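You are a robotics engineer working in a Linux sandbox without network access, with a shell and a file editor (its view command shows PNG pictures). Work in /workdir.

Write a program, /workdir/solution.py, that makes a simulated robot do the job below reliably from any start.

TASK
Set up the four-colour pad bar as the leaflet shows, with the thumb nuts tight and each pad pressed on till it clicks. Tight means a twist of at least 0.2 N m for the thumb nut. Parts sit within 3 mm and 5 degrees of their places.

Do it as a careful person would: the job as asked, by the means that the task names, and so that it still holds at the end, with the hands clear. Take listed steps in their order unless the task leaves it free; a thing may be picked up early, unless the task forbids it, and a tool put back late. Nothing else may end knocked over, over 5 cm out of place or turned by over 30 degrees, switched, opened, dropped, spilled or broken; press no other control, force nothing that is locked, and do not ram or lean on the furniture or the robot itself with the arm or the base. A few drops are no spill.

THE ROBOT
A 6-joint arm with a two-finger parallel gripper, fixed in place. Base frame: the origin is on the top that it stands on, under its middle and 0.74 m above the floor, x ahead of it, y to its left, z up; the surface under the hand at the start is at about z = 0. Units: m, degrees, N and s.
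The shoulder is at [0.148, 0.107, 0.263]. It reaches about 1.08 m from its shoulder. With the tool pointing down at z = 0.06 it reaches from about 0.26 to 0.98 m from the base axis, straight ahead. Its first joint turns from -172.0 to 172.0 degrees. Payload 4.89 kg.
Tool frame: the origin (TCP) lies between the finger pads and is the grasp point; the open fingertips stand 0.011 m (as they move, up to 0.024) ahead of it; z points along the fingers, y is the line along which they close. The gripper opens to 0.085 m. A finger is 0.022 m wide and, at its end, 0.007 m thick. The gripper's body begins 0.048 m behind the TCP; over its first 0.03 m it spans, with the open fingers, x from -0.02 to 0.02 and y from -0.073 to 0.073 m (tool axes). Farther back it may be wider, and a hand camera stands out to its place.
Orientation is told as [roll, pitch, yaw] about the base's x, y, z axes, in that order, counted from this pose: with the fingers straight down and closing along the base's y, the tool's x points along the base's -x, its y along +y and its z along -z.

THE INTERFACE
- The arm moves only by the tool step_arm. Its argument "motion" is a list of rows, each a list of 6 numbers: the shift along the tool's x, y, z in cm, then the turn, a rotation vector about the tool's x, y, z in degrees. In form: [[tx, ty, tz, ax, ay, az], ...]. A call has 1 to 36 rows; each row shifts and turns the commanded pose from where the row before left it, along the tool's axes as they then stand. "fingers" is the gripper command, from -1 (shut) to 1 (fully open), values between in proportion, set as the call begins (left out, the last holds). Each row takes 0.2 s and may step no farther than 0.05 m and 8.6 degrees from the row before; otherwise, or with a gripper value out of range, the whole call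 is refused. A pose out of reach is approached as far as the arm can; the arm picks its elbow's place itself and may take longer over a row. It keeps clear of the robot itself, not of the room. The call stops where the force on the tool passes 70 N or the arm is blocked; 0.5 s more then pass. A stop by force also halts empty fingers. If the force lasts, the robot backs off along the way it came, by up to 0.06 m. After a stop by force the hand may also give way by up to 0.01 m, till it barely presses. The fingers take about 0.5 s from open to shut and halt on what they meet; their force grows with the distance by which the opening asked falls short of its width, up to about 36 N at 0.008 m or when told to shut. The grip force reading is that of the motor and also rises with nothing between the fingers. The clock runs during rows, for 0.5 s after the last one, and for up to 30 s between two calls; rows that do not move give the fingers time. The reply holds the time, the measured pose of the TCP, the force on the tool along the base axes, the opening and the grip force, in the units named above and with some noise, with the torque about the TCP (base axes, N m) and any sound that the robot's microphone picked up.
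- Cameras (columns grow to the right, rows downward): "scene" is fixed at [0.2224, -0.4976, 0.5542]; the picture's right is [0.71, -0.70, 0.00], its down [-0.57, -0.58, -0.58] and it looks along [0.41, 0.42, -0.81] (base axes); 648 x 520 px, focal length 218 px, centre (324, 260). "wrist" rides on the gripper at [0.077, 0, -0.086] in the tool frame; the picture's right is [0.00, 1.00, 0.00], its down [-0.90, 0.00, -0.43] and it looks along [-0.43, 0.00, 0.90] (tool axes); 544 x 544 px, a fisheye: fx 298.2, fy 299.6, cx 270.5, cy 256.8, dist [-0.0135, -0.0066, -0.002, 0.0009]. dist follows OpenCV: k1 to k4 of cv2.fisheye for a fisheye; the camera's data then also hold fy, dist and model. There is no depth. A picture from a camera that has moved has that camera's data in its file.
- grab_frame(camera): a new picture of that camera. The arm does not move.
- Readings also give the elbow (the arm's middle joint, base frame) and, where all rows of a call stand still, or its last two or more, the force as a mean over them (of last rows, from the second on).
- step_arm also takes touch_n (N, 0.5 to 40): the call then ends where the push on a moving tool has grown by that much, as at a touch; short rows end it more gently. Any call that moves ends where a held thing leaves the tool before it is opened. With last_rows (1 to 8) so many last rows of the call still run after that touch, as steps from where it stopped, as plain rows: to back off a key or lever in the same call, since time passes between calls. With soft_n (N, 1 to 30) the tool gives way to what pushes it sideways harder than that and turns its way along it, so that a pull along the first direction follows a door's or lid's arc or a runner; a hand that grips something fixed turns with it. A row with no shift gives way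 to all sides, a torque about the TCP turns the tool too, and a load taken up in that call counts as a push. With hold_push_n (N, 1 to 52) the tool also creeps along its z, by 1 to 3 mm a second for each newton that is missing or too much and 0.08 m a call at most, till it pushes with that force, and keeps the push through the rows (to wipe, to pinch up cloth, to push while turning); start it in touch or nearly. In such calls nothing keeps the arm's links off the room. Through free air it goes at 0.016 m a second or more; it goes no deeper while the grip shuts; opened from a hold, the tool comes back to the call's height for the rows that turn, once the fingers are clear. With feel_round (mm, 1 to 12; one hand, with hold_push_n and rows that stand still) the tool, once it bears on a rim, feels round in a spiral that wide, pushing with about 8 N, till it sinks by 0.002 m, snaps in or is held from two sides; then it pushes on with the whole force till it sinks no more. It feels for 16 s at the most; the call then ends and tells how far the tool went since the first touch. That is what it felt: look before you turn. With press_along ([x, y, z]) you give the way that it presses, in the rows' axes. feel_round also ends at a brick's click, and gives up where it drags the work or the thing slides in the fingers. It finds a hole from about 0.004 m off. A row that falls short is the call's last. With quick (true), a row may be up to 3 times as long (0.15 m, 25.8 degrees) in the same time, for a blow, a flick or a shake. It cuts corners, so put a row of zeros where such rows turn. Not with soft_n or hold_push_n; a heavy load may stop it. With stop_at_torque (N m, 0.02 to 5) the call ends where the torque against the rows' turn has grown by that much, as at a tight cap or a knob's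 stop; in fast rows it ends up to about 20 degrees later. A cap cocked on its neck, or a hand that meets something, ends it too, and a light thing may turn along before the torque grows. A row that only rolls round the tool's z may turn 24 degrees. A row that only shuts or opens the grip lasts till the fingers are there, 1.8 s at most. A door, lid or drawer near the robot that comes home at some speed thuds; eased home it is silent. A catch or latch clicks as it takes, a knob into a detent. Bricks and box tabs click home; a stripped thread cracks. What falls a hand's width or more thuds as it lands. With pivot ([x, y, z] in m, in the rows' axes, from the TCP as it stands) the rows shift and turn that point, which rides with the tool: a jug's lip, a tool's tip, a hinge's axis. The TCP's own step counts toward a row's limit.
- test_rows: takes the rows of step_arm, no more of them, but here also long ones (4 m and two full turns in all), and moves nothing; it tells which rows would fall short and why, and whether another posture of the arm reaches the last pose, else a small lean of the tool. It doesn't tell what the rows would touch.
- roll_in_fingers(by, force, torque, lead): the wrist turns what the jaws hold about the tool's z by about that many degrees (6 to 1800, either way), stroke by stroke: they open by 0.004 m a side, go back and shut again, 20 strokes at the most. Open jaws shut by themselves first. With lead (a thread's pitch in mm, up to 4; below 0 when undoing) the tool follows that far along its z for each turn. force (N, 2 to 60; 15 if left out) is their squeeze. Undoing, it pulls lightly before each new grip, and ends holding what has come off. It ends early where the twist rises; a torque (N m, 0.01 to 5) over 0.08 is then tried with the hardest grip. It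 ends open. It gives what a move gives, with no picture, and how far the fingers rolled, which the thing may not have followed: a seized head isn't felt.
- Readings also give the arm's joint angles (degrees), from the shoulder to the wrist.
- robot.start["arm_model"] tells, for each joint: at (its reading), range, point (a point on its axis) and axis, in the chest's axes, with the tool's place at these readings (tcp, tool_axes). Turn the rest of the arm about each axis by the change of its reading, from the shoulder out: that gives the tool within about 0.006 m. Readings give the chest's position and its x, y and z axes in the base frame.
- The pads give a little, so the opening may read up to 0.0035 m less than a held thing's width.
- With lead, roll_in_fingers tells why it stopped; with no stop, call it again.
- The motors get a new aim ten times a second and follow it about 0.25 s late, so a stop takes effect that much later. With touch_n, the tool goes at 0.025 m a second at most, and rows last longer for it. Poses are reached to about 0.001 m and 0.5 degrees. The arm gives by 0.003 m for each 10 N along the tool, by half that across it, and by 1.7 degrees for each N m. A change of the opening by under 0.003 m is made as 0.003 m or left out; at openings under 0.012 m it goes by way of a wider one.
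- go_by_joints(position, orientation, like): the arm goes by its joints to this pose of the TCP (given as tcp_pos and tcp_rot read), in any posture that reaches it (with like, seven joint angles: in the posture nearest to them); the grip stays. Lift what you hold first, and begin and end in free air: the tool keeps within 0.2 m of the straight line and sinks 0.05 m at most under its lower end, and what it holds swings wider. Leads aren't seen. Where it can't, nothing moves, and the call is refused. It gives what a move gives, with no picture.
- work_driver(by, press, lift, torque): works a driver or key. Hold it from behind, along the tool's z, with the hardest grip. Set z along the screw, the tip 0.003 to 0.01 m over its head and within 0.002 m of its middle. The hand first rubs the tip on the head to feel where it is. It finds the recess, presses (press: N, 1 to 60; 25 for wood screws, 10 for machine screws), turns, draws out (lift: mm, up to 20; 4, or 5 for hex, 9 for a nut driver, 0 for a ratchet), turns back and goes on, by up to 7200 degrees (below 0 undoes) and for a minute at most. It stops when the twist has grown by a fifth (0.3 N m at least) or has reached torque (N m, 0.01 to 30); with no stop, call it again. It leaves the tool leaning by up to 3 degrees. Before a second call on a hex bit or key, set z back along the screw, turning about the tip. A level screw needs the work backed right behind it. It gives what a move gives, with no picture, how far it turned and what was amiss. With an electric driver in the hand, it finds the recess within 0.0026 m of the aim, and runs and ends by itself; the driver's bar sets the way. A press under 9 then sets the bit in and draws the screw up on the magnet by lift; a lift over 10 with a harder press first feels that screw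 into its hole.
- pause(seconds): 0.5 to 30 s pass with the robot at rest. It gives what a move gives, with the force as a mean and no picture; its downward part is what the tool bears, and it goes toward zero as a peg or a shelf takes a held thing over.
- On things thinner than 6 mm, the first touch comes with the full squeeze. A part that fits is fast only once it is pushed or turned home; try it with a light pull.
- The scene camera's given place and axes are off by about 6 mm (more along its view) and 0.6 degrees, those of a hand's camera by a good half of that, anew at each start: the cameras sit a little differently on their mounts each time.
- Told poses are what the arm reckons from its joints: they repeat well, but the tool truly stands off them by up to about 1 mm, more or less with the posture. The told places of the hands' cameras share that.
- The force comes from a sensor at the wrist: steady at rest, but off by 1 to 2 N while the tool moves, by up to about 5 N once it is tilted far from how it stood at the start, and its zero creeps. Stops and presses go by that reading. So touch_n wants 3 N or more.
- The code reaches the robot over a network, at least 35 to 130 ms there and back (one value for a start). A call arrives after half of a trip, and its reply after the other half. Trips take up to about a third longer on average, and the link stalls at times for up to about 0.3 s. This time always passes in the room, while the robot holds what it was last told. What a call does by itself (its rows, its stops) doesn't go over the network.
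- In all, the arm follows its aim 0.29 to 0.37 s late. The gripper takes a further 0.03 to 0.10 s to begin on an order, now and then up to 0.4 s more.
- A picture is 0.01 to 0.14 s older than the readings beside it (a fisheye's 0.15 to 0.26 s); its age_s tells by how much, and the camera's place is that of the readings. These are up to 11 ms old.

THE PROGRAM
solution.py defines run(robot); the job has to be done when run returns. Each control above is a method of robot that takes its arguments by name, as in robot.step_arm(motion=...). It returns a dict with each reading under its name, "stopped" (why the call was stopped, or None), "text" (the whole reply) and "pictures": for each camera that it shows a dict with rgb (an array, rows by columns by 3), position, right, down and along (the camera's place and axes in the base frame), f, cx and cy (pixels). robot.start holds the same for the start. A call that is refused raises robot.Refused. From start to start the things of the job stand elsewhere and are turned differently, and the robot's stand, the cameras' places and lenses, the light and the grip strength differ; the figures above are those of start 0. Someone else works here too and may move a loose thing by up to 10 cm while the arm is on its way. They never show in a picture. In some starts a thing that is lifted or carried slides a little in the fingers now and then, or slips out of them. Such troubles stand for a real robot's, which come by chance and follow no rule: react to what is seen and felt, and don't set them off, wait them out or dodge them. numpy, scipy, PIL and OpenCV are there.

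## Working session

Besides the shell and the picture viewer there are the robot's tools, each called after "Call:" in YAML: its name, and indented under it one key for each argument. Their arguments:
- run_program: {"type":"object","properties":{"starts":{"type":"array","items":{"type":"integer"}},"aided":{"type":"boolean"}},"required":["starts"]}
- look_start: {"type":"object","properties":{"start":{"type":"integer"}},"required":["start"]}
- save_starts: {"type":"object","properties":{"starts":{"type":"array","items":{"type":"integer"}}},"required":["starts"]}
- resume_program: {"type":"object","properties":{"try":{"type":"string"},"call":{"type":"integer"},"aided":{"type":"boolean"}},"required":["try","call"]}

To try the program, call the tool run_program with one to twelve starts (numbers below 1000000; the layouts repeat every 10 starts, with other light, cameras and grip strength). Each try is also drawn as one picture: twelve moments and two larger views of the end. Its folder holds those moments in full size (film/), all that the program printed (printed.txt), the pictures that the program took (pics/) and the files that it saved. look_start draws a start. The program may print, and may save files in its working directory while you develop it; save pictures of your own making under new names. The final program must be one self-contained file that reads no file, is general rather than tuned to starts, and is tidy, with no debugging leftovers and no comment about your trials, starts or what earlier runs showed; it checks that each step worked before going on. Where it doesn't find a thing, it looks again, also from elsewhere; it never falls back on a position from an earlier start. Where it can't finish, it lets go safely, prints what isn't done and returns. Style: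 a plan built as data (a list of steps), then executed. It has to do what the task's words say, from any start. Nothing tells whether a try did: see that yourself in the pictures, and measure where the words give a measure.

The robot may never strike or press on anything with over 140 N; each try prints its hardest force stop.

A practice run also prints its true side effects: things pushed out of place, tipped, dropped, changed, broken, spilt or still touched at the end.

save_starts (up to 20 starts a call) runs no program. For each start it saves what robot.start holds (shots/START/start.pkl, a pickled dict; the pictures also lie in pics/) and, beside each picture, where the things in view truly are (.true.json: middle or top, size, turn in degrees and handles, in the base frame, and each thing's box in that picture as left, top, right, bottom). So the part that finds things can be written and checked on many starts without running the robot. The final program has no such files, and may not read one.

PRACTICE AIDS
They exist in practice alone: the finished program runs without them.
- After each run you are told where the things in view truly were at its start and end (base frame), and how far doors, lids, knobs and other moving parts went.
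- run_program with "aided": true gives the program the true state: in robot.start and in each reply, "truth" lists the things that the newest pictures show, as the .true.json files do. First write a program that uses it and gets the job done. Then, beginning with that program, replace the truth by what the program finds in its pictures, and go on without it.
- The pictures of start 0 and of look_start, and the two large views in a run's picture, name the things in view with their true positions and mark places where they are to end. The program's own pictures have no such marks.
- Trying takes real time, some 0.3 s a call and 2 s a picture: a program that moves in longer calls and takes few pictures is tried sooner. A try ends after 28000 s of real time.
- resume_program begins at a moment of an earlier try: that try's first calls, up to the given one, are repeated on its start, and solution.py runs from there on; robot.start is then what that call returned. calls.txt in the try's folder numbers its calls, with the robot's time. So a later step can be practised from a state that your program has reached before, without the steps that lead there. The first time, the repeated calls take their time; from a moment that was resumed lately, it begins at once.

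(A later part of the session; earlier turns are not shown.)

```bash
cd /workdir; cat src/g_bench.py
```

```text
# ---------------------------------------------------------------- what is known of the table

SURVEY_HEIGHT, TRAVEL_HEIGHT, TABLE_CELL = 0.33, 0.09, 0.005
MOUNT_FREEDOM = (0.004,) * 3 + (0.5,) * 3


class Bench:
    """The things on the table, as the hand's camera has seen them."""

    def __init__(self, arm):
        self.arm, self.mount = arm, CAMERA_MOUNT
        self.bar = self.places = self.table = None
        self.fixtures = [Thing(PEDESTAL, np.eye(4))]
        self.loose, self.fitted, self.lost, self.stations = [], {}, {}, {}

    def things(self, but=None):
        return [thing for thing in self.fixtures + self.loose + list(self.fitted.values()) if thing is not but]

    def known(self, but=None):
        """The things that may be masked in a picture."""
        return [thing for thing in self.things(but) if thing.shape not in (PEDESTAL, WALL)]

    def view(self):
        return self.arm.view(self.mount)

    def route(self, goal, load=None, opening=0.0, beyond=()):
        """Stops on a way up, across and down to a pose, as low as is safe and if need be by way of the bar, or None.

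        The arm must also be able to go on through the poses beyond.
        """
        start, gap, things = self.arm.pose, max(self.arm.gap, opening), self.things()
        least = max(start[2, 3], goal[2, 3], TRAVEL_HEIGHT if apart(start[:3, 3], goal[:3, 3]) > 0.03 else 0)
        margin = np.clip(min(clearance(pose, gap, things, load) for pose in (start, goal)) - 0.002, 0.002, 0.015)
        for detour in ([], [self.bar.middle[:2]]) if self.bar else ([],):
            for height in np.arange(least, max(least, SURVEY_HEIGHT) + 0.01, 0.03):
                up, over = (raised(pose, height - pose[2, 3]) for pose in (start, goal))
                stops = [up, *(unspun(np.array([*place, height]), -UP)[0] for place in detour), over]
                stops = [within_reach(pose) if height > 0.2 else pose for pose in stops]
                if all(clearance(pose, gap, things, load) > margin for pose in way_through(stops[0], stops[1:])):
                    stops = [pose for pose, before in zip(stops, [start] + stops)
                             if differ(pose, before) and differ(pose, goal)] + [goal]
                    if self.arm.can_go(*stops, *beyond):
                        return stops
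                    break
        return None

    def travel(self, goal, load=None, opening=0.0):
        stops = self.route(goal, load, opening)
        if not stops:
            raise Setback("there is no free way for the arm")
        self.arm.go(*stops, **({"step": CARRYING_STEP} if load else {"fingers": finger_command(opening)}))

    def look_down(self, position, facing):
        """A picture from a place, or from as near to it as the arm can get."""
        instead = self.bar.middle + 0.2 * UP if self.bar else self.arm.pose[:3, 3]
        for share in (0, 0.2, 0.4, 0.7, 1):
            goal = within_reach(pointing_down((1 - share) * np.array(position) + share * instead, facing))
            stops = self.route(goal, opening=FULL_OPENING)
            if stops:
                self.arm.go(*stops, fingers=finger_command(FULL_OPENING))
                break
        return self.view()

    def look_along_bar(self, places, height):
        """Pictures from places in the bar's frame: out with the camera toward its back, home with it turned round."""
        back = heading(self.bar.pose[:, 1])
        return [self.look_down(apply(self.bar.pose, [x, y, height]), back + side)
                for side, order in ((0, 1), (180, -1)) for x, y in places(side)[::order]]

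    def overview(self):
        return self.look_along_bar(lambda side: [(x, -0.06) for x in (-0.27, 0, 0.27)], SURVEY_HEIGHT)

    def find_bar(self):
        """Finds the bar in the start's pictures or else from round about, and checks it from above."""
        def candidates():
            yield find_bar(View(self.arm.robot.start["pictures"]["scene"]))
            yield find_bar(self.look_down([*self.arm.pose[:2, 3], SURVEY_HEIGHT], heading(self.arm.pose[:, 0])))
            for bearing in (0, -50, -100, -150, 50, 100, 150):
                place = SHOULDER + 0.55 * toward(bearing)
                yield find_bar(self.look_down([*place[:2], SURVEY_HEIGHT], bearing + 180))

        for bar in filter(None, candidates()):
            if 0.25 < apart(bar.middle, SHOULDER) < 1.0:
                view = self.look_down([*bar.middle[:2], SURVEY_HEIGHT], heading(SHOULDER - bar.middle))
                bar = find_bar(view)
                bar, marks = facing_front([view], bar) if bar else (None, 0)
                note("bar marks", marks)
                if marks > 0.12:
                    return bar
        raise Setback("the bar was not found")

    def calibrate(self, views, things, reaches):
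        """Finds how the camera truly sits on the hand."""
        things, _ = fit_all(views, things, reaches=reaches, mount_freedom=MOUNT_FREEDOM)
        self.mount = inv(views[0].tool) @ views[0].pose
        note("mount", (self.mount - CAMERA_MOUNT)[:3, 3] * 1000, turn_between(CAMERA_MOUNT, self.mount))
        return things

    def survey(self):
        """Finds the bar, the leaflet, the free table and the parts, and measures the camera and the studs."""
        self.fixtures, self.loose = self.fixtures[:1], []
        self.bar = self.find_bar()
        views = self.overview()
        spacers = [next((part for view in views for part in sightings(view, shape, [self.bar])), None)
                   for shape in SPACERS.values()]
        self.calibrate(views, [*filter(None, spacers)], (8, 6, 3, 2))
        self.bar, _ = facing_front(views, fit(views, self.bar, (6, 3, 2))[0])
        self.fixtures += filter(None, [Thing(WALL, self.bar.pose), self.bar, find_leaflet(views, self.bar)])
        self.loose = find_parts(views, KIT, self.known())
        self.map_table(views)
        self.measure_stations(views)

    def measure_stations(self, views):
        """Adds close pictures of the studs and of a plate to the overview, and measures camera and studs with all."""
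        stations = [station_frame(colour)[0, 3] for colour in COLOURS]
        close = self.look_along_bar(lambda side: [(x, 0.02 if side else -0.04) for x in stations], 0.13)
        plates = [part for part in self.loose if part.shape.is_plate]
        target = min(plates or [self.bar],
                     key=lambda part: abs(apart(part.middle, SHOULDER) - 0.55) + (part.shape is HOLDER))
        near = [self.look_down(target.middle + UP * height, heading(SHOULDER - target.middle) + angle)
                for angle, height in ((-135, 0.12), (-45, 0.17), (45, 0.12), (135, 0.17))]
        studs, _ = fit(close, Thing(STUDS, self.bar.pose), reaches=(6, 4, 2))
        studs, *fits = self.calibrate(close + near + views, [studs] + plates, (4, 3, 2, 2))
        for part, better in zip([self.bar] + plates, [studs] + fits):
            part.pose = better.pose
        for k, colour in enumerate(COLOURS):
            local, _ = fit([close[k], close[-1 - k]], studs, freedom=(0.001, 0.001, 0, 0, 0, 0), reaches=(2, 2))
            note(colour, "station", (inv(studs.pose) @ local.pose)[:2, 3] * 1000)
            self.stations[colour] = local.pose @ station_frame(colour)

    def map_table(self, views):
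        """For each place, how far it lies inside the table that is bare but for the bar and the parts."""
        self.places = grid(self.bar.middle, 0.8, TABLE_CELL)
        votes = sum(sample((view.colours["table"] - 0.6) * view.without(self.known()), view.project(self.places))
                    for view in views)
        bare = cv2.medianBlur((votes > 0).astype(np.uint8), 5)
        for thing in [self.bar] + self.loose:
            outline = cv2.convexHull(self.cells(thing.corners).round().astype(np.int32))
            cv2.polylines(cv2.fillConvexPoly(bare, outline, 1), [outline], True, 1, 7)
        self.table = cv2.distanceTransform(bare, cv2.DIST_L2, 5) * TABLE_CELL

    def cells(self, points):
        return (np.atleast_2d(points) - self.places[0, 0])[:, :2] / TABLE_CELL

    def inside_table(self, points):
        return sample(self.table, self.cells(points))

    def missing(self):
        """How many parts of each shape are not accounted for."""
        counts = {shape: count - sum(thing.shape is shape for thing in self.things()) for shape, count in KIT.items()}
        return {shape: count for shape, count in counts.items() if count > 0}

    def refit(self, view, part):
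        """The best fit of a part to a picture, where it is thought to be or up to a centimetre off, and its support."""
        others = self.known(part)
        near, wide = fit([view], part, (4, 2, 2), others=others), fit([view], part, others=others)
        return wide if wide[1] > near[1] - 0.02 else near

    def confirm(self, view, part):
        """Fits a part to a picture and tells whether that bears it out."""
        better, support = self.refit(view, part)
        alike = likeness(view, better, view.without(self.beside(part)))
        note("look", part.shape.name, (better.middle - part.middle) * 1000, support, alike) if support < 0.6 or alike < 0.8 or differ(better.pose, part.pose, 0.004, 5) else None
        there = (support > 0.4 and alike > 0.75 or support > 0.75 and filled(view, better) > 0.9
                 or support > 0.55 and not part.stands)
        if there:
            part.pose = better.pose
        return there

    def beside(self, part):
        return [thing for thing in self.known(part) if apart(thing.middle, part.middle) < 0.09]

    def lose(self, shape, place):
        """Notes that a part was last seen at a place and has to be looked for."""
        self.lost[shape] = place

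    def doubt(self, part):
        self.loose.remove(part)
        self.lose(part.shape, part.middle)

    def update(self, view, but=None):
        """Checks the loose parts that a picture shows well and finds those that have been moved."""
        for part in [part for part in self.loose if part is not but]:
            free = view.without(self.beside(part))
            slant = apart(part.middle, view.eye) / view.eye[2]
            in_view = slant < 0.9 and in_sight(view, part, view.open) > 0.9 and in_sight(view, part, free) > 0.7
            if in_view and not hidden(view.eye, part.corners, self.known(part)).any():
                if not self.confirm(view, part) and likeness(view, part, free) < 0.4:
                    note("gone", part.shape.name, part.middle)
                    self.doubt(part)
        self.loose += find_parts([view], self.missing(), self.known())

    def searches(self, near):
        """Sets of pictures that may show a lost part: first round the place where it was last seen."""
        if near is not None:
            yield [self.look_down([*near[:2], 0.25], heading(SHOULDER - near) + angle) for angle in (-80, 80)]
        yield self.overview()
        yield self.look_along_bar(lambda side: [(x, -0.17 if side else 0.03) for x in (-0.4, -0.2, 0, 0.2, 0.4)], 0.24)

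    def examine(self, shape, place):
        """Looks at a place from all round for a part that may lie any way up; tells whether it is there."""
        facings = heading(SHOULDER - place) + np.array([-135, -45, 45, 135])
        views = [self.look_down([*(place + 0.05 * toward(facing))[:2], 0.16], facing) for facing in facings]
        part = find_any_way_up(views, shape, self.known(), place)
        keep_picture(views[1], [part] if part else [], "examine")
        if part and all(other.distance([part.middle]) > 0 for other in self.known() if other.shape in KIT):
            self.loose.append(part)
        return part in self.loose

    def search(self, shape):
        """Looks for a part till one is found."""
        for views in self.searches(self.lost.pop(shape, None)):
            standing = [part.middle for part in find_parts(views, {shape: 1}, self.known())]
            others = (place for place in blobs(views, shape, self.known(), self.bar.middle)
                      if self.inside_table(place + ring(0.04, 0)).any())
            if any(self.examine(shape, place) for place in islice(chain(standing, others), 3)):
                return

    def add(self, part):
        """Notes a part that has been set down; one that does not stand may have rolled, so it is measured afresh."""
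        if part.stands:
            self.loose.append(part)
        elif not self.examine(part.shape, part.middle):
            self.lose(part.shape, part.middle)

    def parts(self, shape):
        """The loose parts of a shape, after looking for one that has been lost or if none is known."""
        if shape in self.missing() and (shape in self.lost or not any(part.shape is shape for part in self.loose)):
            self.search(shape)
        parts = [part for part in self.loose if part.shape is shape]
        if not parts:
            raise Setback(f"no {shape.name} was found")
        return parts
```

```bash
cd /workdir; cat src/e_find.py
```

```text
# ---------------------------------------------------------------- finding things in pictures

LYING_LEAN, LYING_AXIS = 97.0, 0.0233  # a pad on its side: its lean and the height of its foot's middle


def grid(middle, half, cell, z=0.0):
    steps = np.arange(-half, half, cell)
    return np.stack([*np.meshgrid(middle[0] + steps, middle[1] + steps), np.full((len(steps),) * 2, z)], -1)


def stencil(length, width, angle, cell, border):
    """Weights that reward a filled rectangle (a disc, if there is no length) in empty surroundings."""
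    half = int((np.hypot(length, width) / 2 + border) / cell) + 2
    x, y = np.meshgrid(*[np.arange(-half, half + 1) * cell] * 2)
    c, s, _ = toward(angle)
    if length:
        outside = np.maximum(abs(c * x + s * y) - length / 2, abs(c * y - s * x) - width / 2)
    else:
        outside = np.hypot(x, y) - width / 2
    inner, outer = outside < 0, (outside > border / 3) & (outside < border)
    return (inner / inner.sum() - outer / outer.sum()).astype(np.float32)


def best_places(evidence, places, length, width, border, least, most):
    """The poses at which a stencil fits the evidence best."""
    cell = places[0, 1, 0] - places[0, 0, 0]
    if evidence.sum() * cell ** 2 < 0.3 * width * max(length, width):
        return []
    angles = np.arange(0, 180, min(10, 1.5 / length)) if length else [0]
    scores = np.array([cv2.filter2D(evidence, -1, stencil(length, width, a, cell, border)) for a in angles])
    best, poses = scores.max(0), []
    while len(poses) < most and best.max() > least:
        row, column = np.unravel_index(best.argmax(), best.shape)
        poses.append(shift(*places[row, column, :2]) @ turn(z=angles[scores[:, row, column].argmax()]))
        cv2.circle(best, (int(column), int(row)), int(0.9 * width / cell), 0, -1)
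    return poses


def darkness(view, points, around):
    """How much darker the picture is at some points than at others."""
    spots, ground = (sample(view.light, view.project(p)) for p in (points, around))
    return np.median(ground) - spots.mean()


def hole_contrast(view, thing):
    """How dark a thing's holes are against the face around them."""
    values = []
    for hole in thing.shape.holes:
        middle = hole.mean(0)
        inside, around = (apply(thing.pose, middle + k * (hole - middle)) for k in (0.5, 1.9))
        values.append(darkness(view, inside, around))
    return np.mean(values)


def in_sight(view, thing, free):
    """The share of a thing, with a margin around it, that a picture shows."""
    reach = thing.corners - thing.middle
    return sample(free, view.project(thing.corners + 0.005 * reach / norm(reach, axis=1, keepdims=True))).mean()


def coloured_part(view, thing, grow=0):
    """The pixels that should have a thing's own colour."""
    shape = thing.shape
    mask = view.mask(apply(thing.pose, shape.body[4:] if shape.kind == "holder" else shape.body), grow)
    if shape.kind == "pad" and apply(inv(thing.pose), view.eye)[2] < PAD_FOOT:
        mask &= 1 - view.mask(apply(thing.pose, shape.solids[1]), -grow)
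    for hole in shape.holes:
        mask &= 1 - view.mask(apply(thing.pose, hole), -grow)
    return mask


def filled(view, thing):
    """The share of a thing's outline that has its colour."""
    inside = (coloured_part(view, thing, -2) & view.open) > 0
    return view.colours[thing.shape.colour][inside].sum() / max(inside.sum(), 20)


def likeness(view, thing, free):
    """How well a picture bears a thing out, up to 1: its colour should fill its outline and end there."""
    colour = view.colours[thing.shape.colour]
    inside = (coloured_part(view, thing, -1) & free) > 0
    around = (view.mask(thing.corners, 5) > view.mask(thing.corners, 2)) & (free > 0)
    if inside.sum() < 20 or around.sum() < 20:
        return 0.0
    return colour[inside].mean() - colour[around].mean()


def find_bar(view):
    """The bar as a single picture shows it, or None."""
    places = grid(view.eye + view.pose[:3, 2] * 0.4 * view.eye[2], 0.7, 0.004, 0.012)
    evidence = 0.5 + 0.5 * (view.colours["steel"] - view.colours["table"]) * view.open
    for pose in best_places(sample(evidence, view.project(places)), places, 0.37, 0.109, 0.03, 0.45, 3):
        bar, _ = fit([view], Thing(BAR, pose), reaches=(8, 4, 2))
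        if in_sight(view, bar, view.open) > 0.6 and likeness(view, bar, view.open) > 0.55:
            return bar
    return None


def facing_front(views, bar):
    """The bar, turned and shifted so that its studs lie on the dark marks of their feet, and how dark those are."""
    feet = [(station_frame(colour), x) for colour in COLOURS for x in (STUD_X, PIN_X)]
    poses = np.array([bar.pose @ turn(z=end) @ shift(x, y) for end in (0, 180)
                      for x in np.arange(-0.03, 0.03, 0.002) for y in np.arange(-0.01, 0.01, 0.002)])
    marks = np.zeros(len(poses))
    for sign, radius in ((-1, 0.002), (1, 0.010)):
        points = np.vstack([apply(frame, ring(radius, 0.003, x, n=8)) for frame, x in feet])
        places = apply_each(poses, points)
        marks += sign * np.mean([sample(view.light, view.project(places)).mean(1) for view in views], 0)
    return Thing(BAR, poses[marks.argmax()]), marks.max()


def find_leaflet(views, bar):
    """The leaflet on its stand behind the bar, or None."""
    foot = np.stack(np.meshgrid(np.linspace(-0.2, 0.2, 9), 0, (0.012, 0.03)), -1).reshape(-1, 3)
    sides = np.stack(np.meshgrid((-1, 1), 0, np.linspace(0.02, 0.2, 6)), -1).reshape(-1, 3)
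    paper = apply(turn(x=-28), np.vstack([foot, sides * [0.2, 1, 1]]))
    beside = np.vstack([apply(turn(x=90), foot), apply(turn(x=-28), sides * [0.225, 1, 1])])
    turns = [turn(z=angle) for angle in range(-21, 22, 3)]
    poses = np.array([bar.pose @ shift(x, y) @ turned for x in np.arange(-0.3, 0.3, 0.015)
                      for y in np.arange(0.09, 0.3, 0.012) for turned in turns])
    score = np.zeros(len(poses))
    for sign, points in ((1, paper), (-1, beside)):
        places = apply_each(poses, points)
        white = [sample(view.colours["steel"] * view.open, view.project(places)).mean(1) for view in views]
        score += sign * np.mean(white, 0)
    return Thing(LEAFLET, poses[score.argmax()]) if score.max() > 0.2 else None


def lying(shape, middle, direction):
    """The pose of a pad that lies on its side with its tip in a direction."""
    pose = turn(z=direction) @ turn(y=LYING_LEAN)
    foot = middle - pose[:3, 2] * (shape.height + PAD_FOOT) * 0.45
    return placed(pose, [foot[0], foot[1], LYING_AXIS])


def right_way_round(views, plate_part):
    """A plate turned so that its holes lie on those that the pictures show."""
    def merit(angle):
        end, support = fit(views, Thing(plate_part.shape, plate_part.pose @ turn(z=angle)), reaches=(2,))
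        return support + 0.2 * np.mean([hole_contrast(view, end) for view in views]) - 0.03 * bool(angle)

    return Thing(plate_part.shape, plate_part.pose @ turn(z=max((0, 180), key=merit)))


def settle(view, shape, pose, free):
    """The best fit of a shape near a rough pose: which end of a plate has the holes, how a pad lies."""
    thing, support = fit([view], Thing(shape, pose))
    if shape.is_plate:
        return fit([view], right_way_round([view], thing), reaches=(3, 2))[0]
    if shape.kind == "pad":
        if support > 0.75 and likeness(view, thing, free) > 0.97:
            return thing
        tries = [Thing(shape, lying(shape, pose[:3, 3], angle)) for angle in range(0, 360, 20)]
        tries.sort(key=lambda t: -likeness(view, t, free))
        fits = [fit([view], t, freedom=(0.01, 0.01, 0, 0, 0, 30)) for t in tries[:3]]
        return max([(thing, support + 0.05)] + fits, key=lambda pair: likeness(view, pair[0], free) + 0.5 * pair[1])[0]
    return thing


def sightings(view, shape, known):
    """Whatever in a picture might be a loose part of this shape, other than the known things."""
    free = view.without(known)
    middle = view.eye + view.pose[:3, 2] * 0.4 * view.eye[2]
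    places = grid(middle, min(0.4, 1.2 * view.eye[2]), 0.003 if shape.is_plate else 0.002,
                  shape.height * (0.55 if shape.kind == "pad" else 1))
    evidence = sample(view.colours[shape.colour] * free, view.project(places))
    size = (PLATE_LENGTH if shape.is_plate else 0, 0.04 if shape.kind == "pad" else shape.width)
    for pose in best_places(evidence, places, *size, 0.012, 0.45, 7 if shape in (HOLDER, NUT) else 3):
        part = settle(view, shape, pose, free)
        holed = not shape.holes or hole_contrast(view, part) > 0.1
        if holed and in_sight(view, part, view.open) > 0.85 and likeness(view, part, free) > 0.8:
            yield part


def find_parts(views, wanted, known):
    """Loose parts that the pictures agree on, other than the known things; wanted tells how many of each shape."""
    parts = []
    for shape, count in wanted.items():
        for view in views:
            if sum(part.shape is shape for part in parts) >= count:
                break
            for part in sightings(view, shape, known + parts):
                witnesses = [other for other in views if in_sight(other, part, other.open) > 0.85]
                part, _ = fit(witnesses, part, reaches=(4, 2))
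                part = right_way_round(witnesses, part) if shape.is_plate else part
                alone = all(other.distance([part.middle]) > 0.004 for other in known + parts)
                if alone and np.median([likeness(other, part, other.open) for other in witnesses]) > 0.75:
                    parts.append(part)
    return parts


def colour_votes(views, shape, known, middle, half, cell, heights):
    """A block of places and, from -1 to 1, how well the pictures bear out a loose part's colour at each."""
    places = np.array([grid(middle, half, cell, z) for z in heights])
    alike = [thing for thing in known if thing.shape in KIT or shape is HOLDER]
    votes = np.mean([sample(view.colours[shape.colour] * view.without(alike) - view.colours["table"] * view.open,
                            view.project(np.vstack(places))) for view in views], 0)
    return places, np.where(places[..., 2] < 0, -1, votes.reshape(places.shape[:3]))


def blobs(views, shape, known, middle):
    """Places at which the pictures agree on a shape's colour, the clearest first."""
    places, votes = colour_votes(views, shape, known, middle, 0.6, 0.005, np.arange(0.005, 0.05, 0.005))
    score = uniform_filter(votes, (2, *[int(shape.width / 0.008)] * 2))
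    while score.max() > 0.15:
        place = places.reshape(-1, 3)[score.argmax()]
        yield place
        score[norm(places - place, axis=-1) < 0.06] = 0


def credibility(views, part, known):
    """How well pictures bear out a part that need not stand, up to 2. It ought to touch the table."""
    _, support = fit(views, part, (2,), freedom=(0,) * 6, others=known)
    alike = [likeness(view, part, view.open) for view in views if in_sight(view, part, view.open) > 0.5]
    return support + np.median(alike or 0) - np.clip(100 * abs(part.corners[:, 2].min()) - 0.1, 0, 0.2)


def find_any_way_up(views, shape, known, place):
    """A part near a place, however it lies, or None.

    Many random poses each work their way into the space that has its colour; the best are then fitted to the edges.
    """
    random, centre, cell = np.random.default_rng(0), shape.body.mean(0), 0.002
    points = 0.95 * random.choice(surface(shape.body, 0.01) - centre, 60)
    places, votes = colour_votes(views, shape, known, place, 0.09, cell, np.arange(-2 * cell, 0.1, cell))
    poses = np.array([shift(*place) @ turn(*vector) for vector in Rotation.random(300, random).as_rotvec(degrees=True)])
    for spread in np.geomspace(0.01, 0.001, 10):
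        changes = [shift(*move) @ turn(*1200 * swing) for move, swing in random.normal(0, spread, (15, 2, 3))]
        tries = poses[:, None] @ np.array([np.eye(4), *changes])
        cells = (apply_each(tries.reshape(-1, 4, 4), points) - places[0, 0, 0]) / cell
        scores = map_coordinates(votes, cells.T[::-1], order=1, cval=-1).mean(0).reshape(tries.shape[:2])
        poses = tries[np.arange(len(tries)), scores.argmax(1)][np.argsort(-scores.max(1))]
    poses = [pose @ turn(x=180) if shape.is_plate and pose[2, 2] < 0 else pose for pose in poses[:120]]
    parts = [Thing(shape, pose @ shift(*-centre)) for pose in poses]
    for count, reaches in ((20, (8, 5, 3)), (4, (5, 3, 2, 2)), (1, (2,))):
        parts.sort(key=lambda part: -credibility(views, part, known))
        parts = [fit(views, part, reaches, freedom=(0.01,) * 3 + (15,) * 3, others=known)[0] for part in parts[:count]]
    part = right_way_round(views, parts[0]) if shape.is_plate else parts[0]
    note("any way up", shape.name, part.middle * 1000, lean(part.pose), credibility(views, part, known))
    if credibility(views, part, known) < 1.35:
        return None
    return part.upright() if part.stands else part
```

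```bash
cd /workdir; cat src/c_view.py src/d_fit.py; ls runs/030_start30 runs/030_start30/pics; cat runs/030_start30/log.txt | head -40
```

```text
# ---------------------------------------------------------------- pictures

CAMERA_MOUNT = shift(0.077, 0, -0.086) @ turn(y=-25.52) @ turn(z=90)  # as told, in the tool frame
LENS_RADIUS = 315  # pixels; the fisheye is dark farther out


def tip_reach(gap):
    """How far the fingertips stand ahead of the TCP."""
    return np.interp(gap, (0, 0.026, 0.042, 0.05, 0.06, 0.085), (0.0242, 0.024, 0.0225, 0.0213, 0.019, 0.0112))


def hand_solids(gap):
    """The fingers, their links and the palm as convex solids in the tool frame."""
    tip, inner = tip_reach(gap), gap / 2

    def section(half, near, far, z):
        return [[x, y, z] for x in (-half, half) for y in (near, far)]

    finger = (section(0.011, inner, inner + 0.007, tip) + section(0.011, inner, inner + 0.012, tip - 0.006)
              + section(0.011, inner, inner + 0.014, tip - 0.02))
    root = finger[8:] + section(0.014, inner, inner + 0.017, tip - 0.038)
    link = root[4:] + section(0.014, inner, inner + 0.032, tip - 0.048) + section(0.02, 0.01, 0.069, -0.075)
    solids = [np.array(solid) * [1, side, 1] for solid in (finger, root, link) for side in (-1, 1)]
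    return solids + [box(0.075, 0.085, -0.085, -0.064)]


def tint(rgb):
    """Red against green and green against blue, which shade leaves alone, and the brightness."""
    logs = np.log(rgb + 6.0)
    return np.stack([logs[..., 0] - logs[..., 1], logs[..., 1] - logs[..., 2], logs[..., 1]], -1)


def sample(image, pixels):
    pixels = pixels.astype(np.float32)
    flat = pixels.reshape(len(pixels), -1, 2)
    values = cv2.remap(image, flat[..., 0], flat[..., 1], cv2.INTER_LINEAR)
    return values.reshape(pixels.shape[:-1] + image.shape[2:])


class View:
    """A picture, sorted into colours, with the camera that took it."""

    def __init__(self, picture, mount=None, gap=0.085):
        self.rgb = picture["rgb"].astype(np.float32)
        self.focal = np.array([picture["f"], picture.get("fy", picture["f"])])
        self.centre = np.array([picture["cx"], picture["cy"]])
        self.dist = picture.get("dist")
        axes = np.array([picture["right"], picture["down"], picture["along"]]).T
        self.pose = shift(*picture["position"])
        self.pose[:3, :3] = Rotation.from_matrix(axes).as_matrix()
        self.open = np.full(self.rgb.shape[:2], mount is None, np.uint8)
        if mount is not None:
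            self.tool = self.pose @ inv(CAMERA_MOUNT)
            self.pose = self.tool @ mount
            cv2.circle(self.open, tuple(int(c) for c in self.centre), LENS_RADIUS, 1, -1)
            for solid in hand_solids(gap):
                self.open &= 1 - self.mask(apply(self.tool, solid), 3)
        self.sort_colours()

    def sort_colours(self):
        tints = tint(cv2.GaussianBlur(self.rgb, (0, 0), 0.9))
        some = tints[::3, ::3][self.open[::3, ::3] > 0]
        beige = some[((some > (-0.02, 0.1, 4.2)) & (some < (0.16, 0.35, np.inf))).all(1)]
        table = np.median(beige, 0) if len(beige) > 100 else np.array([0.07, 0.2, 5.0])
        red, warm, light = np.moveaxis(tints - table, -1, 0)
        self.light = light.astype(np.float32)
        yellow = (red > -0.16) & (red < 0.3) & (warm > 0.14)
        self.colours = {name: mask.astype(np.float32) for name, mask in {
            "table": (abs(red) < 0.06) & (warm > -0.09) & (warm < 0.12) & (light > -1.3),
            "steel": (red > -0.2) & (red < 0.03) & (warm > -0.38) & (warm < -0.09) & (light > -1.2),
            "green": (red < -0.16) & (warm > 0.08),
            "red": (red > 0.17) & (warm < 0.15),
            "blue": (red < -0.14) & (warm < -0.34),
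            "yellow": yellow,
            "brass": yellow | (tints[..., 2] > np.log(250)) & (red < 0.01) & (light > 0.05),  # it glares white
        }.items()}

    @property
    def eye(self):
        return self.pose[:3, 3]

    def project(self, points, pose=None):
        pose = self.pose if pose is None else pose
        local = (np.asarray(points) - pose[:3, 3]) @ pose[:3, :3]
        if self.dist is None:
            return self.centre + self.focal * local[..., :2] / np.maximum(local[..., 2:], 1e-3)
        off_axis = norm(local[..., :2], axis=-1, keepdims=True) + 1e-12
        angle = np.minimum(np.arctan2(off_axis, local[..., 2:]), 1.5)
        bent = angle * np.polyval([*self.dist[::-1], 1], angle ** 2)
        return self.centre + self.focal * local[..., :2] * bent / off_axis

    def silhouette(self, solid):
        """The corners of a convex solid's outline, anticlockwise as seen."""
        rays = solid - self.eye
        along = rays.mean(0)
        across = np.cross(along, [0.31, 0.95, 0.02])
        axes = np.array([across, np.cross(across, along) / norm(along)])
        flat = rays @ axes.T / np.maximum(rays @ along, 1e-6)[:, None]
        return solid[cv2.convexHull((1000 * flat).astype(np.float32), returnPoints=False)[:, 0]]

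    def mask(self, solid, grow=0):
        """The pixels that a convex solid covers."""
        outline = np.round(8 * self.project(along_loop(self.silhouette(solid), 0.008)[0])).astype(np.int32)
        mask = cv2.fillPoly(np.zeros(self.rgb.shape[:2], np.uint8), [outline], 1, shift=3)
        if grow:
            cv2.polylines(mask, [outline], True, int(grow > 0), 2 * abs(grow), shift=3)
        return mask

    def without(self, things):
        """The pixels that neither the hand nor these things cover."""
        free = self.open.copy()
        for thing in things:
            for solid in thing.shape.solids:
                free &= 1 - self.mask(apply(thing.pose, solid), 1)
        return free


def along_loop(corners, spacing):
    """Points along a closed polygon and its direction at each."""
    sides = np.roll(corners, -1, 0) - corners
    lengths = norm(sides, axis=1) + 1e-12
    ends = np.cumsum(lengths)
    count = int(np.clip(ends[-1] / spacing, 16, 240))
    at = (np.arange(count) + 0.5) * ends[-1] / count
    side = np.searchsorted(ends, at)
    ways = sides[side] / lengths[side, None]
    return corners[side] + ways * (at - ends[side] + lengths[side])[:, None], ways


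# ---------------------------------------------------------------- fitting a shape to pictures

ON_TABLE = (0.01, 0.01, 0, 0, 0, 10)  # how free a pose is along and about x, y and z
Edges = namedtuple("Edges", "points normals pixels weights")
FAR_REACH = 8  # pixels; beyond it only an edge between two colours can be told from others


def model_edges(view, thing):
    """Points on the edges that a camera sees of a thing, in its frame: (points, directions, inner colour, weight)."""
    shape, to_own = thing.shape, inv(thing.pose)
    eye = apply(to_own, view.eye)
    spacing = max(3 * norm(eye) / view.focal[0], 0.0008)
    groups = []
    for solid, colour in shape.outlines:
        corners = apply(to_own, view.silhouette(apply(thing.pose, solid)))
        points, ways = along_loop(corners, spacing / 2 if colour == "upright" else spacing)
        keep = np.ones(len(points), bool)
        if colour == "upright":
            keep = points[:, 2] < solid[:, 2].max() - 0.004
        elif shape.kind == "holder":  # its sides mirror the table
            keep = points[:, 2] > shape.height - 1e-5
        groups.append((points[keep], ways[keep], colour, 0.5 if colour == "metal" else 1.0))
    for rim in shape.rims:
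        points, ways = along_loop(rim, spacing)
        side_shows = np.sum(np.cross(ways, UP) * (eye - points), 1) > 0
        if eye[2] > rim[0, 2]:
            groups.append((points[side_shows], ways[side_shows], None, 0.5))
            if not shape.outlines:
                groups.append((points[~side_shows], ways[~side_shows], None, 1.0))
    groups += [(*along_loop(hole, spacing / 2), None, 1.0) for hole in shape.holes if eye[2] > hole[0, 2]]
    return [group for group in groups if len(group[0])]


def hidden(eye, points, things):
    """Which points some things hide from the eye."""
    result = np.zeros(len(points), bool)
    for thing in things:
        own_eye, own_points = (apply(inv(thing.pose), p) for p in (eye, points))
        for planes in thing.shape.planes:
            start = own_points @ planes[:, :3].T + planes[:, 3] + 0.0002
            rate = (own_eye - own_points) @ planes[:, :3].T + 1e-12
            crossing = -start / rate
            enters = np.where(rate < 0, crossing, 0).max(1)
            result |= np.maximum(enters, 0) < np.where(rate > 0, crossing, 1).min(1)
    return result


def match_edges(view, thing, reach, others):
    """Looks across each model edge that is in sight, up to reach pixels either way, for the edge in the picture."""
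    found = [(np.zeros((0, 3)), np.zeros((0, 2)), np.zeros((0, 2)), np.zeros(0))]
    offsets = np.arange(-2 * reach - 4, 2 * reach + 5) / 2
    for points, ways, colour, weight in model_edges(view, thing):
        if reach > FAR_REACH and colour not in view.colours:
            continue
        pixels = view.project(apply(thing.pose, points))
        tangents = view.project(apply(thing.pose, points + 1e-4 * ways)) - pixels
        tangents /= norm(tangents, axis=1, keepdims=True) + 1e-12
        normals = tangents[:, ::-1] * [-1, 1]
        lines = pixels[:, None] + normals[:, None] * offsets[:, None]
        profile = sum(sample(view.rgb, lines + tangents[:, None] * step) for step in (-1, 0, 1)) / 3
        slope = norm(profile[:, 6:-2] - profile[:, 2:-6], axis=2) / 2
        score = slope * np.exp(-0.5 * (offsets[4:-4] / reach) ** 2)
        if colour in view.colours:
            inside = sample(view.colours[colour], lines)
            on_steel = (colour == "steel" and reach < FAR_REACH) & (inside.min(1, keepdims=True) > 0.5)
            score *= 0.1 + 0.5 * on_steel + np.clip(inside[:, :-8] - inside[:, 8:], 0, 1)
        elif colour:  # bright steel is full of reflections, so the edge is the one with even ground outside it
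            light = sample(view.light, lines)
            score *= np.exp(-4 * abs(light[:, 8:] - np.median(light[:, -4:], axis=1, keepdims=True)))
        peaks = np.pad((slope[:, 1:-1] >= slope[:, :-2]) & (slope[:, 1:-1] > slope[:, 2:]), ((0, 0), (1, 1)))
        best = np.clip(np.argmax(score * peaks, 1), 1, slope.shape[1] - 2)
        rows = np.arange(len(points))
        before, at, after = (slope[rows, best + k] for k in (-1, 0, 1))
        offset = offsets[4 + best] + 0.25 * (before - after) / np.minimum(before - 2 * at + after, -1e-6)
        strength = np.clip((score * peaks)[rows, best] / 12, 0, 1)
        weights = weight * strength * (strength > 0.15)
        shown = (sample(view.open, lines).min(1) > 0) & ~hidden(view.eye, apply(thing.pose, points), [thing, *others])
        matches = pixels + normals * np.clip(offset, -reach, reach)[:, None]
        found.append([column[shown] for column in (points, normals, matches, weights)])
    return Edges(*(np.concatenate(column) for column in zip(*found)))


def nudge(pose, change, axes=np.eye(4)):
    """A pose shifted and turned about its own origin, along and about the given axes."""
    frame = placed(axes, pose[:3, 3])
    return frame @ shift(*change[:3]) @ turn(*change[3:]) @ inv(frame) @ pose


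def fit_all(views, things, freedom=ON_TABLE, reaches=(6, 3, 2), axes=np.eye(4), others=(), mount_freedom=(0,) * 6):
    """Moves things, and if allowed the camera on its mount, till the models' edges lie on those seen.

    Returns the moved things and for each the share of its edge points that found their edge.
    """
    things = [Thing(thing.shape, thing.pose) for thing in things]
    scale = np.concatenate([*[freedom] * len(things), mount_freedom])
    total = np.zeros(len(scale))

    def levers(points, pull, frame):
        return np.hstack([pull @ frame[:3, :3], np.radians(np.cross(points - frame[:3, 3], pull)) @ frame[:3, :3]])

    for reach in reaches:
        matches = [(view, k, match_edges(view, thing, reach, others))
                   for view in views for k, thing in enumerate(things)]
        for _ in range(4):
            normal, gradient, hits = np.eye(len(scale)), -total, [[] for _ in things]
            for view, k, edges in matches:
                points = apply(things[k].pose, edges.points)
                across = np.sum(edges.normals * (view.project(points + 1e-5 * np.eye(4, 3)[:, None]) - edges.pixels), 2)
                miss, pull = across[3], (across[:3] - across[3]).T / 1e-5
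                rows = np.zeros((len(miss), len(scale)))
                rows[:, 6 * k:6 * k + 6] = levers(points, pull, placed(axes, things[k].pose[:3, 3]))
                rows[:, -6:] = -levers(points, pull, view.pose)
                rows *= scale
                weighted = rows.T * edges.weights / (1 + (4 * miss / reach) ** 2)
                normal, gradient = normal + weighted @ rows, gradient - weighted @ miss
                hits[k].extend((abs(miss) < 1) & (edges.weights > 0))
            step = np.linalg.solve(normal, gradient)
            total += step
            *changes, camera = (step * scale).reshape(-1, 6)
            for thing, change in zip(things, changes):
                thing.pose = nudge(thing.pose, change, axes)
            for view in views:
                view.pose = nudge(view.pose, camera, view.pose)
    return things, [np.sum(h) / max(len(h), 12) for h in hits]


def fit(views, thing, reaches=None, **options):
    """Fits one thing; unless told otherwise, it may lie about a centimetre off."""
    widest = 0.011 * views[0].focal[0] / norm(thing.middle - views[0].eye)
    reaches = reaches or [*np.geomspace(widest, 2, 4).round().astype(int), 2]
    things, support = fit_all(views, [thing], reaches=reaches, **options)
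    return things[0], support[0]



def best_fit(fits):
    return max(fits, key=lambda pair: pair[1])
runs/030_start30:
calls.txt
film
film.png
k027_end.jpg
k027_end.pkl
log.txt
pics
printed.txt
solution.py
state_0.pkl

runs/030_start30/pics:
000_scene.json
000_scene.png
000_wrist.json
000_wrist.png
003_wrist.json
003_wrist.png
007_wrist.json
007_wrist.png
010_wrist.json
010_wrist.png
014_wrist.json
014_wrist.png
018_wrist.json
018_wrist.png
021_wrist.json
021_wrist.png
025_wrist.json
025_wrist.png
030_wrist.json
030_wrist.png
033_wrist.json
033_wrist.png
036_wrist.json
036_wrist.png
040_wrist.json
040_wrist.png
044_wrist.json
044_wrist.png
047_wrist.json
047_wrist.png
050_wrist.json
050_wrist.png
054_wrist.json
054_wrist.png
058_wrist.json
058_wrist.png
061_wrist.json
061_wrist.png
065_wrist.json
065_wrist.png
069_wrist.json
069_wrist.png
073_wrist.json
073_wrist.png
076_wrist.json
076_wrist.png
079_wrist.json
079_wrist.png
082_wrist.json
082_wrist.png
086_wrist.json
086_wrist.png
089_wrist.json
089_wrist.png
092_wrist.json
092_wrist.png
095_wrist.json
095_wrist.png
096_wrist.json
096_wrist.png
  . bar marks 0.663
  . mount [-0.28  2.67 -0.12] [-0.16  0.33 -0.19]
  . mount [-1.54  2.85  1.54] [ 0.12  0.34 -0.18]
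  . green station [0.05 0.1 ]
  . red station [0.12 0.05]
  . blue station [-0.15 -0.08]
  . yellow station [-0.1  -0.12]
  . ['green spacer', 'blue spacer', 'yellow spacer', 'yellow pad', 'holder', 'holder', 'holder', 'holder']
  . == green spacer green 104.7
  . SETBACK Traceback (most recent call last):
  File "solution.py", line 1781, in persist
    action()
    ~~~~~~^^
  File "solution.py", line 1794, in <lambda>
    setback = persist(lambda: fitter.carry_out(step), fitter.free_hand)
                              ~~~~~~~~~~~~~~~~^^^^^^
  File "solution.py", line 1581, in carry_out
    self.set_on(step)
    ~~~~~~~~~~~^^^^^^
  File "solution.py", line 1606, in set_on
    handler.obtain(step.shape, lambda part, grip: is_round or in_reach(seat @ inv(part.pose) @ grip.tool))
    ~~~~~~~~~~~~~~^^^^^^^^^^^^^^^^^^^^^^^^^^^^^^^^^^^^^^^^^^^^^^^^^^^^^^^^^^^^^^^^^^^^^^^^^^^^^^^^^^^^^^^^
  File "solution.py", line 1548, in obtain
    choices = [(self.choose(part, [grip for grip in grips(part) if suits(part, grip)]), part)
                                                    ~~~~~^^^^^^
  File "solution.py", line 1205, in grips
    floors = [NUT_COLLAR if shape is NUT else 0.0015] + [0.0075] * (shape.is_plate and shape.height > 0.01)
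                                                        ~~~~~~~~~^~~~~~~~~~~~~~~~~~~~~~~~~~~~~~~~~~~~~~~~~~
TypeError: can't multiply sequence by non-int of type 'numpy.bool'

  . SETBACK Traceback (most recent call last):
  File "solution.py", line 1781, in persist
    action()
    ~~~~~~^^
  File "solution.py", line 1794, in <lambda>
    setback = persist(lambda: fitter.carry_out(step), fitter.free_hand)
                              ~~~~~~~~~~~~~~~~^^^^^^
  File "solution.py", line 1581, in carry_out
    self.set_on(step)
    ~~~~~~~~~~~^^^^^^
```

```bash
cd /workdir; cat src/a_geometry.py src/b_shapes.py src/x_debug.py src/z_run.py
```

```text
"""Sets up the four-colour pad bar: spacers, holders, thumb nuts and pads, in the leaflet's order.

Units are metres, degrees and newtons. Poses are 4 x 4 matrices in the base frame.
"""
import re
from collections import namedtuple
from functools import cached_property, lru_cache
from itertools import chain, cycle, islice, product

import cv2
import numpy as np
from scipy.ndimage import map_coordinates, uniform_filter
from scipy.spatial import ConvexHull
from scipy.spatial.transform import Rotation

# ---------------------------------------------------------------- poses

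UP = np.array([0.0, 0.0, 1.0])
inv = np.linalg.inv
norm = np.linalg.norm


def shift(x=0.0, y=0.0, z=0.0):
    pose = np.eye(4)
    pose[:3, 3] = x, y, z
    return pose


def turn(x=0.0, y=0.0, z=0.0):
    """The turn by a rotation vector."""
    pose = np.eye(4)
    pose[:3, :3] = Rotation.from_rotvec([x, y, z], degrees=True).as_matrix()
    return pose


def apply(pose, points):
    return np.asarray(points, float) @ pose[:3, :3].T + pose[:3, 3]


def apply_each(poses, points):
    return points @ poses[:, :3, :3].transpose(0, 2, 1) + poses[:, None, :3, 3]


def lowest(pose, points):
    return apply(pose, points)[:, 2].min()


def placed(pose, position):
    """The same orientation at another position."""
    pose = pose.copy()
    pose[:3, 3] = position
    return pose


def frame_at(position, y, z):
    """A frame with its y along one direction and its z as nearly as may be along another."""
    x = np.cross(y, z)
    pose = shift(*position)
    pose[:3, :3] = np.array([axis / norm(axis) for axis in (x, y, np.cross(x, y))]).T
    return pose


def turn_between(a, b):
    """The rotation vector from a to b, in a's axes."""
    return Rotation.from_matrix(a[:3, :3].T @ b[:3, :3]).as_rotvec(degrees=True)


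def differ(a, b, distance=0.003, angle=1.0):
    return norm((a - b)[:3, 3]) > distance or norm(turn_between(a, b)) > angle


def heading(vector):
    return np.degrees(np.arctan2(vector[1], vector[0]))


def toward(angle):
    return np.array([np.cos(np.radians(angle)), np.sin(np.radians(angle)), 0.0])


def wrap(angle):
    return (angle + 180) % 360 - 180


def apart(a, b):
    """The level distance between two points."""
    return norm(np.asarray(a)[:2] - np.asarray(b)[:2])


def lean(pose):
    """The angle between a part's own z and the vertical."""
    return np.degrees(np.arccos(np.clip(pose[2, 2], -1, 1)))


# ---------------------------------------------------------------- the things of the job

COLOURS = ("green", "red", "blue", "yellow")  # the leaflet's order, from the left with the studs in front
SPACER_HEIGHT = {"green": 0.008, "red": 0.020, "blue": 0.012, "yellow": 0.016}
PLATE_LENGTH, PLATE_WIDTH, HOLDER_HEIGHT = 0.093, 0.042, 0.010
STUD_X, PIN_X, PEG_X = 0.0325, 0.0085, -0.0235  # along a plate, from its middle
PEG_HEIGHT, NUT_HEIGHT, NUT_COLLAR = 0.008, 0.013, 0.003
NUT_WIDTH, PAD_RADIUS, PAD_FOOT = 0.026, 0.022, 0.012
BAR_TOP, BAR_FLANGE, STATION_PITCH = 0.024, 0.006, 0.082
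STUD_OVER_HOLDER, PIN_OVER_SPACER = 0.015, 0.007
THREAD_MM = 1.25
PAD_PROFILE = {  # (radius, height) of the silicone
    "green": ((0.0216, 0.012), (0.0203, 0.0312), (0.0099, 0.0502), (0.002, 0.056)),
    "red": ((0.0215, 0.012), (0.0202, 0.026), (0.0181, 0.0365), (0.003, 0.044)),
    "blue": ((0.0215, 0.012), (0.0205, 0.028), (0.0132, 0.045), (0.003, 0.052)),
    "yellow": ((0.0215, 0.012), (0.0205, 0.0262), (0.0157, 0.0406), (0.002, 0.048)),
}


def box(length, width, low, high, x=0.0, y=0.0):
    return np.array([[x + i * length / 2, y + j * width / 2, z]
                     for z in (low, high) for i, j in ((1, 1), (-1, 1), (-1, -1), (1, -1))])


def ring(radius, z, x=0.0, y=0.0, n=32):
    angles = np.arange(n) * 2 * np.pi / n
    return np.stack([x + radius * np.cos(angles), y + radius * np.sin(angles), np.full(n, z)], 1)


def lathe(profile, x=0.0, y=0.0, n=32):
    return np.vstack([ring(radius, z, x, y, n) for radius, z in profile])


def rod(radius, low, high, x=0.0, y=0.0, n=32):
    return lathe(((radius, low), (radius, high)), x, y, n)


def surface(solid, spacing):
    """Points along the edges and across the faces of a convex solid."""
    pairs = {tuple(sorted(pair)) for a, b, c in ConvexHull(solid).simplices for pair in ((a, b), (b, c), (a, c))}
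    return np.vstack([np.linspace(solid[a], solid[b], int(norm(solid[a] - solid[b]) / spacing) + 2) for a, b in pairs])


class Shape:
    """A thing in its own frame, whose origin lies under its middle.

    solids are convex, and the first has the thing's colour. outlines pairs the solids whose outline a picture
    shows with their colours. rims are the edges of upward faces and holes the rims of holes, both anticlockwise.
    """

    def __init__(self, kind, solids, colour="steel", outlines=None, rims=(), holes=()):
        self.kind, self.solids, self.colour, self.rims, self.holes = kind, solids, colour, rims, holes
        self.body, self.corners = solids[0], np.vstack(solids)
        self.outlines = [(self.body, colour)] if outlines is None else outlines
        self.planes = [np.unique(ConvexHull(solid).equations.round(9), axis=0) for solid in solids]
        self.height = self.body[:, 2].max()
        self.width = NUT_WIDTH if kind == "nut" else np.ptp(self.corners[:, 1])
        self.middle = np.array([0, 0, self.height / 2])
        self.radius = norm(self.corners - self.middle, axis=1).max()
        self.is_plate = kind in ("spacer", "holder")
        self.name = f"{colour} {kind}" if kind in ("spacer", "pad") else kind

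    @cached_property
    def skin(self):
        return np.vstack([surface(solid, 0.008) for solid in self.solids]) if self.is_plate else self.corners


def plate(kind, colour, height, *extras):
    body = box(PLATE_LENGTH, PLATE_WIDTH, 0, height)
    holes = [ring(0.0043, height, STUD_X), ring(0.0033, height, PIN_X)]
    return Shape(kind, [body, *extras], colour, rims=[body[4:]], holes=holes)


def pad(colour):
    silicone, foot = lathe(PAD_PROFILE[colour], n=24), rod(PAD_RADIUS, 0, PAD_FOOT)
    return Shape("pad", [silicone, foot], colour, [(silicone, colour), (foot, "metal")])


def station_frame(colour):
    """Where a station's spacer lies, in the bar's frame (x to the right, y to the back)."""
    return shift((COLOURS.index(colour) - 1.5) * STATION_PITCH, 0, BAR_TOP) @ turn(z=-90)


def uprights(colour):
    """A station's stud and pin, in the station's frame."""
    height = SPACER_HEIGHT[colour]
    return [rod(0.004, 0, height + HOLDER_HEIGHT + STUD_OVER_HOLDER, STUD_X, n=24),
            rod(0.003, 0, height + PIN_OVER_SPACER, PIN_X, n=24)]


BAR_BLOCKS = [box(0.370, 0.109, 0, BAR_FLANGE), box(0.322, 0.093, BAR_FLANGE, BAR_TOP)]
BAR_UPRIGHTS = [apply(station_frame(colour), solid) for colour in COLOURS for solid in uprights(colour)]
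BAR = Shape("bar", BAR_BLOCKS + BAR_UPRIGHTS, outlines=[], rims=[block[4:] for block in BAR_BLOCKS])
BAR_TIPS = np.array([solid[solid[:, 2] == solid[:, 2].max()].mean(0) for solid in BAR_UPRIGHTS])
STUDS = Shape("studs", BAR_BLOCKS, outlines=[(solid, "upright") for solid in BAR_UPRIGHTS])
SPACERS = {colour: plate("spacer", colour, height) for colour, height in SPACER_HEIGHT.items()}
HOLDER = plate("holder", "steel", HOLDER_HEIGHT, rod(0.006, HOLDER_HEIGHT, HOLDER_HEIGHT + PEG_HEIGHT, PEG_X, n=12))
NUT = Shape("nut", [rod(0.0124, NUT_COLLAR, NUT_HEIGHT), rod(0.008, 0, NUT_COLLAR, n=12)], "brass",
            rims=[ring(0.0122, NUT_HEIGHT)], holes=[ring(0.0042, NUT_HEIGHT)])
PADS = {colour: pad(colour) for colour in COLOURS}
KIT = {**dict.fromkeys([*SPACERS.values(), *PADS.values()], 1), NUT: 4, HOLDER: 4}
LEAFLET_FACE = apply(turn(x=-28), box(0.42, 0.002, 0, 0.32))
LEAFLET = Shape("leaflet", [np.vstack([LEAFLET_FACE, LEAFLET_FACE[4:] * [1, 1, 0]])])
WALL = Shape("wall", [box(2.4, 0.4, 0, 1.2, y=0.58)])  # in the bar's frame; nothing of the job lies that far back
PEDESTAL = Shape("pedestal", [box(0.42, 0.34, 0, 0.07, -0.1, -0.04), rod(0.085, 0, 0.35, 0.06, n=12)])


class Thing:
    """A shape at a pose."""

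    def __init__(self, shape, pose):
        self.shape, self.pose = shape, pose

    @property
    def middle(self):
        return apply(self.pose, self.shape.middle)

    @property
    def corners(self):
        return apply(self.pose, self.shape.corners)

    @property
    def stands(self):
        """Whether it rests on the table the right way up."""
        return lean(self.pose) < 4 and abs(self.pose[2, 3]) < 0.002

    def upright(self):
        """The thing as it would stand on the table here."""
        return Thing(self.shape, shift(*self.pose[:2, 3]) @ turn(z=heading(self.pose[:, 0])))

    def distance(self, points, far=0.05):
        """A lower bound of the distance of the nearest point from the thing, below zero inside it."""
        local = apply(inv(self.pose), points)
        local = local[norm(local - self.shape.middle, axis=1) < self.shape.radius + far]
        return min((local @ p[:, :3].T + p[:, 3]).max(1).min(initial=far) for p in self.shape.planes)


import pickle, traceback
np.set_printoptions(precision=2, suppress=True, linewidth=200)
COUNTER = [0]
def log(*a):
    with open("log.txt", "a") as f: print(*a, file=f)
def note(*a):
    log("  .", *[round(float(x), 3) if isinstance(x, (float, np.floating)) else x for x in a])
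def trace(arm, options):
    r = arm.reply; COUNTER[0] += 1
    known = ('t','tcp_pos','tcp_rot','wrist_force','torque','finger_gap','grasp_force','joint angles','elbow','chest position','chest axes',"joints allow a turn about the tool's z of",'mean force','force stops so far','stops so far')
    extra = [('TOUCH' if 'changed by as much' in x else x[:300]) for x in r['text'].split('\n') if x.split(':')[0] not in known and x.strip()]
    if extra or set(options) - {'fingers', 'touch_n'}:
        log(f"    t{r['t']:.0f}", r['tcp_pos'], 'F', arm.force, 'T', r['torque'], 'gap', r['finger_gap'], r['grasp_force'], {k: v for k, v in options.items() if k != 'press_along'}, *extra)
def keep_picture(view, things, name):
    im = cv2.resize(view.rgb.astype(np.uint8)[:, :, ::-1], None, fx=2, fy=2, interpolation=cv2.INTER_CUBIC)
    for t in things:
        for pts, ways, o, w in model_edges(view, t):
            for u in view.project(apply(t.pose, pts)): cv2.circle(im, tuple(np.round(((u + .5) * 2 - .5) * 8).astype(int).tolist()), 6, (0, 0, 255) if o else (255, 0, 255), -1, shift=3)
    cv2.imwrite(f"k{COUNTER[0]:03d}_{name}.jpg", im)
    pickle.dump((dict(rgb=view.rgb.astype(np.uint8), pose=view.pose, tool=view.tool, open=view.open), [(t.shape.name, t.pose) for t in things]), open(f"k{COUNTER[0]:03d}_{name}.pkl", "wb"))

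def dump_state(bench, name):
    pack = lambda t: (t.shape.name, t.pose)
    pickle.dump(dict(mount=bench.mount, places=bench.places[0, 0], table=bench.table.astype(np.float16), stations=bench.stations, fixtures=[pack(t) for t in bench.fixtures],
                     loose=[pack(t) for t in bench.loose], fitted={(k[0].name, k[1]): pack(t) for k, t in bench.fitted.items()}, t=bench.arm.reply["t"]), open(f"state_{name}.pkl", "wb"))

BUDGET = [0]
_can_go = Arm.can_go
def can_go(self, *goals):
    BUDGET[0] += 1
    if BUDGET[0] > 1500: raise SystemExit("too many tests")
    return _can_go(self, *goals)
Arm.can_go = can_go


# ---------------------------------------------------------------- the plan

def holder_top(colour):
    return SPACER_HEIGHT[colour] + HOLDER_HEIGHT


PLAN = [
    *(Step(SPACERS[c], c, None, shift(), holder_top(c) + STUD_OVER_HOLDER, 0, None) for c in COLOURS),
    *(Step(HOLDER, c, None, shift(z=SPACER_HEIGHT[c]), HOLDER_HEIGHT + STUD_OVER_HOLDER, 0, None) for c in COLOURS),
    *(Step(NUT, c, None, shift(STUD_X, 0, holder_top(c)), STUD_OVER_HOLDER, THREAD_START, Fitter.tighten)
      for c in COLOURS),
    *(Step(PADS[c], c, HOLDER, shift(PEG_X, 0, HOLDER_HEIGHT), PEG_HEIGHT, PAD_CATCH, Fitter.press_home)
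      for c in COLOURS),
]
ATTEMPTS = 8


def persist(action, recover):
    """Tries an action, recovering after each setback; gives the last setback if it never works."""
    for number in range(ATTEMPTS):
        try:
            if number:
                recover()
            action()
            return None
        except Exception as setback:  # a refused call or an unreadable picture counts as one, too
            note("SETBACK", setback if isinstance(setback, Setback) else traceback.format_exc())
            last = setback
    return last


def execute(plan, fitter):
    """Carries out the steps in their order; gives those that are not done and the reason."""
    for number, step in enumerate(plan):
        dump_state(fitter.bench, len(PLAN) - len(plan) + number)
        log("  . ==", step.shape.name, step.colour, fitter.arm.reply["t"])
        setback = persist(lambda: fitter.carry_out(step), fitter.free_hand)
        if setback:
            return plan[number:], setback
    return [], None


def run(robot):
    arm = Arm(robot)
    bench = Bench(arm)
    fitter = Fitter(arm, bench)
    setback = persist(bench.survey, fitter.back_off)
    note([p.shape.name for p in bench.loose])
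    undone, setback = (PLAN, setback) if setback else execute(PLAN, fitter)
    if persist(fitter.free_hand, fitter.back_off):
        fitter.let_go()
    keep_picture(bench.view(), bench.fitted.values(), "end")
    if undone:
        names = ", ".join(f"the {step.shape.kind} of the {step.colour} station" for step in undone)
        print(f"Stopped, because {setback}. Not done: {names}.")
    else:
        print("The pad bar is set up: every nut is tight and every pad has clicked.")
```

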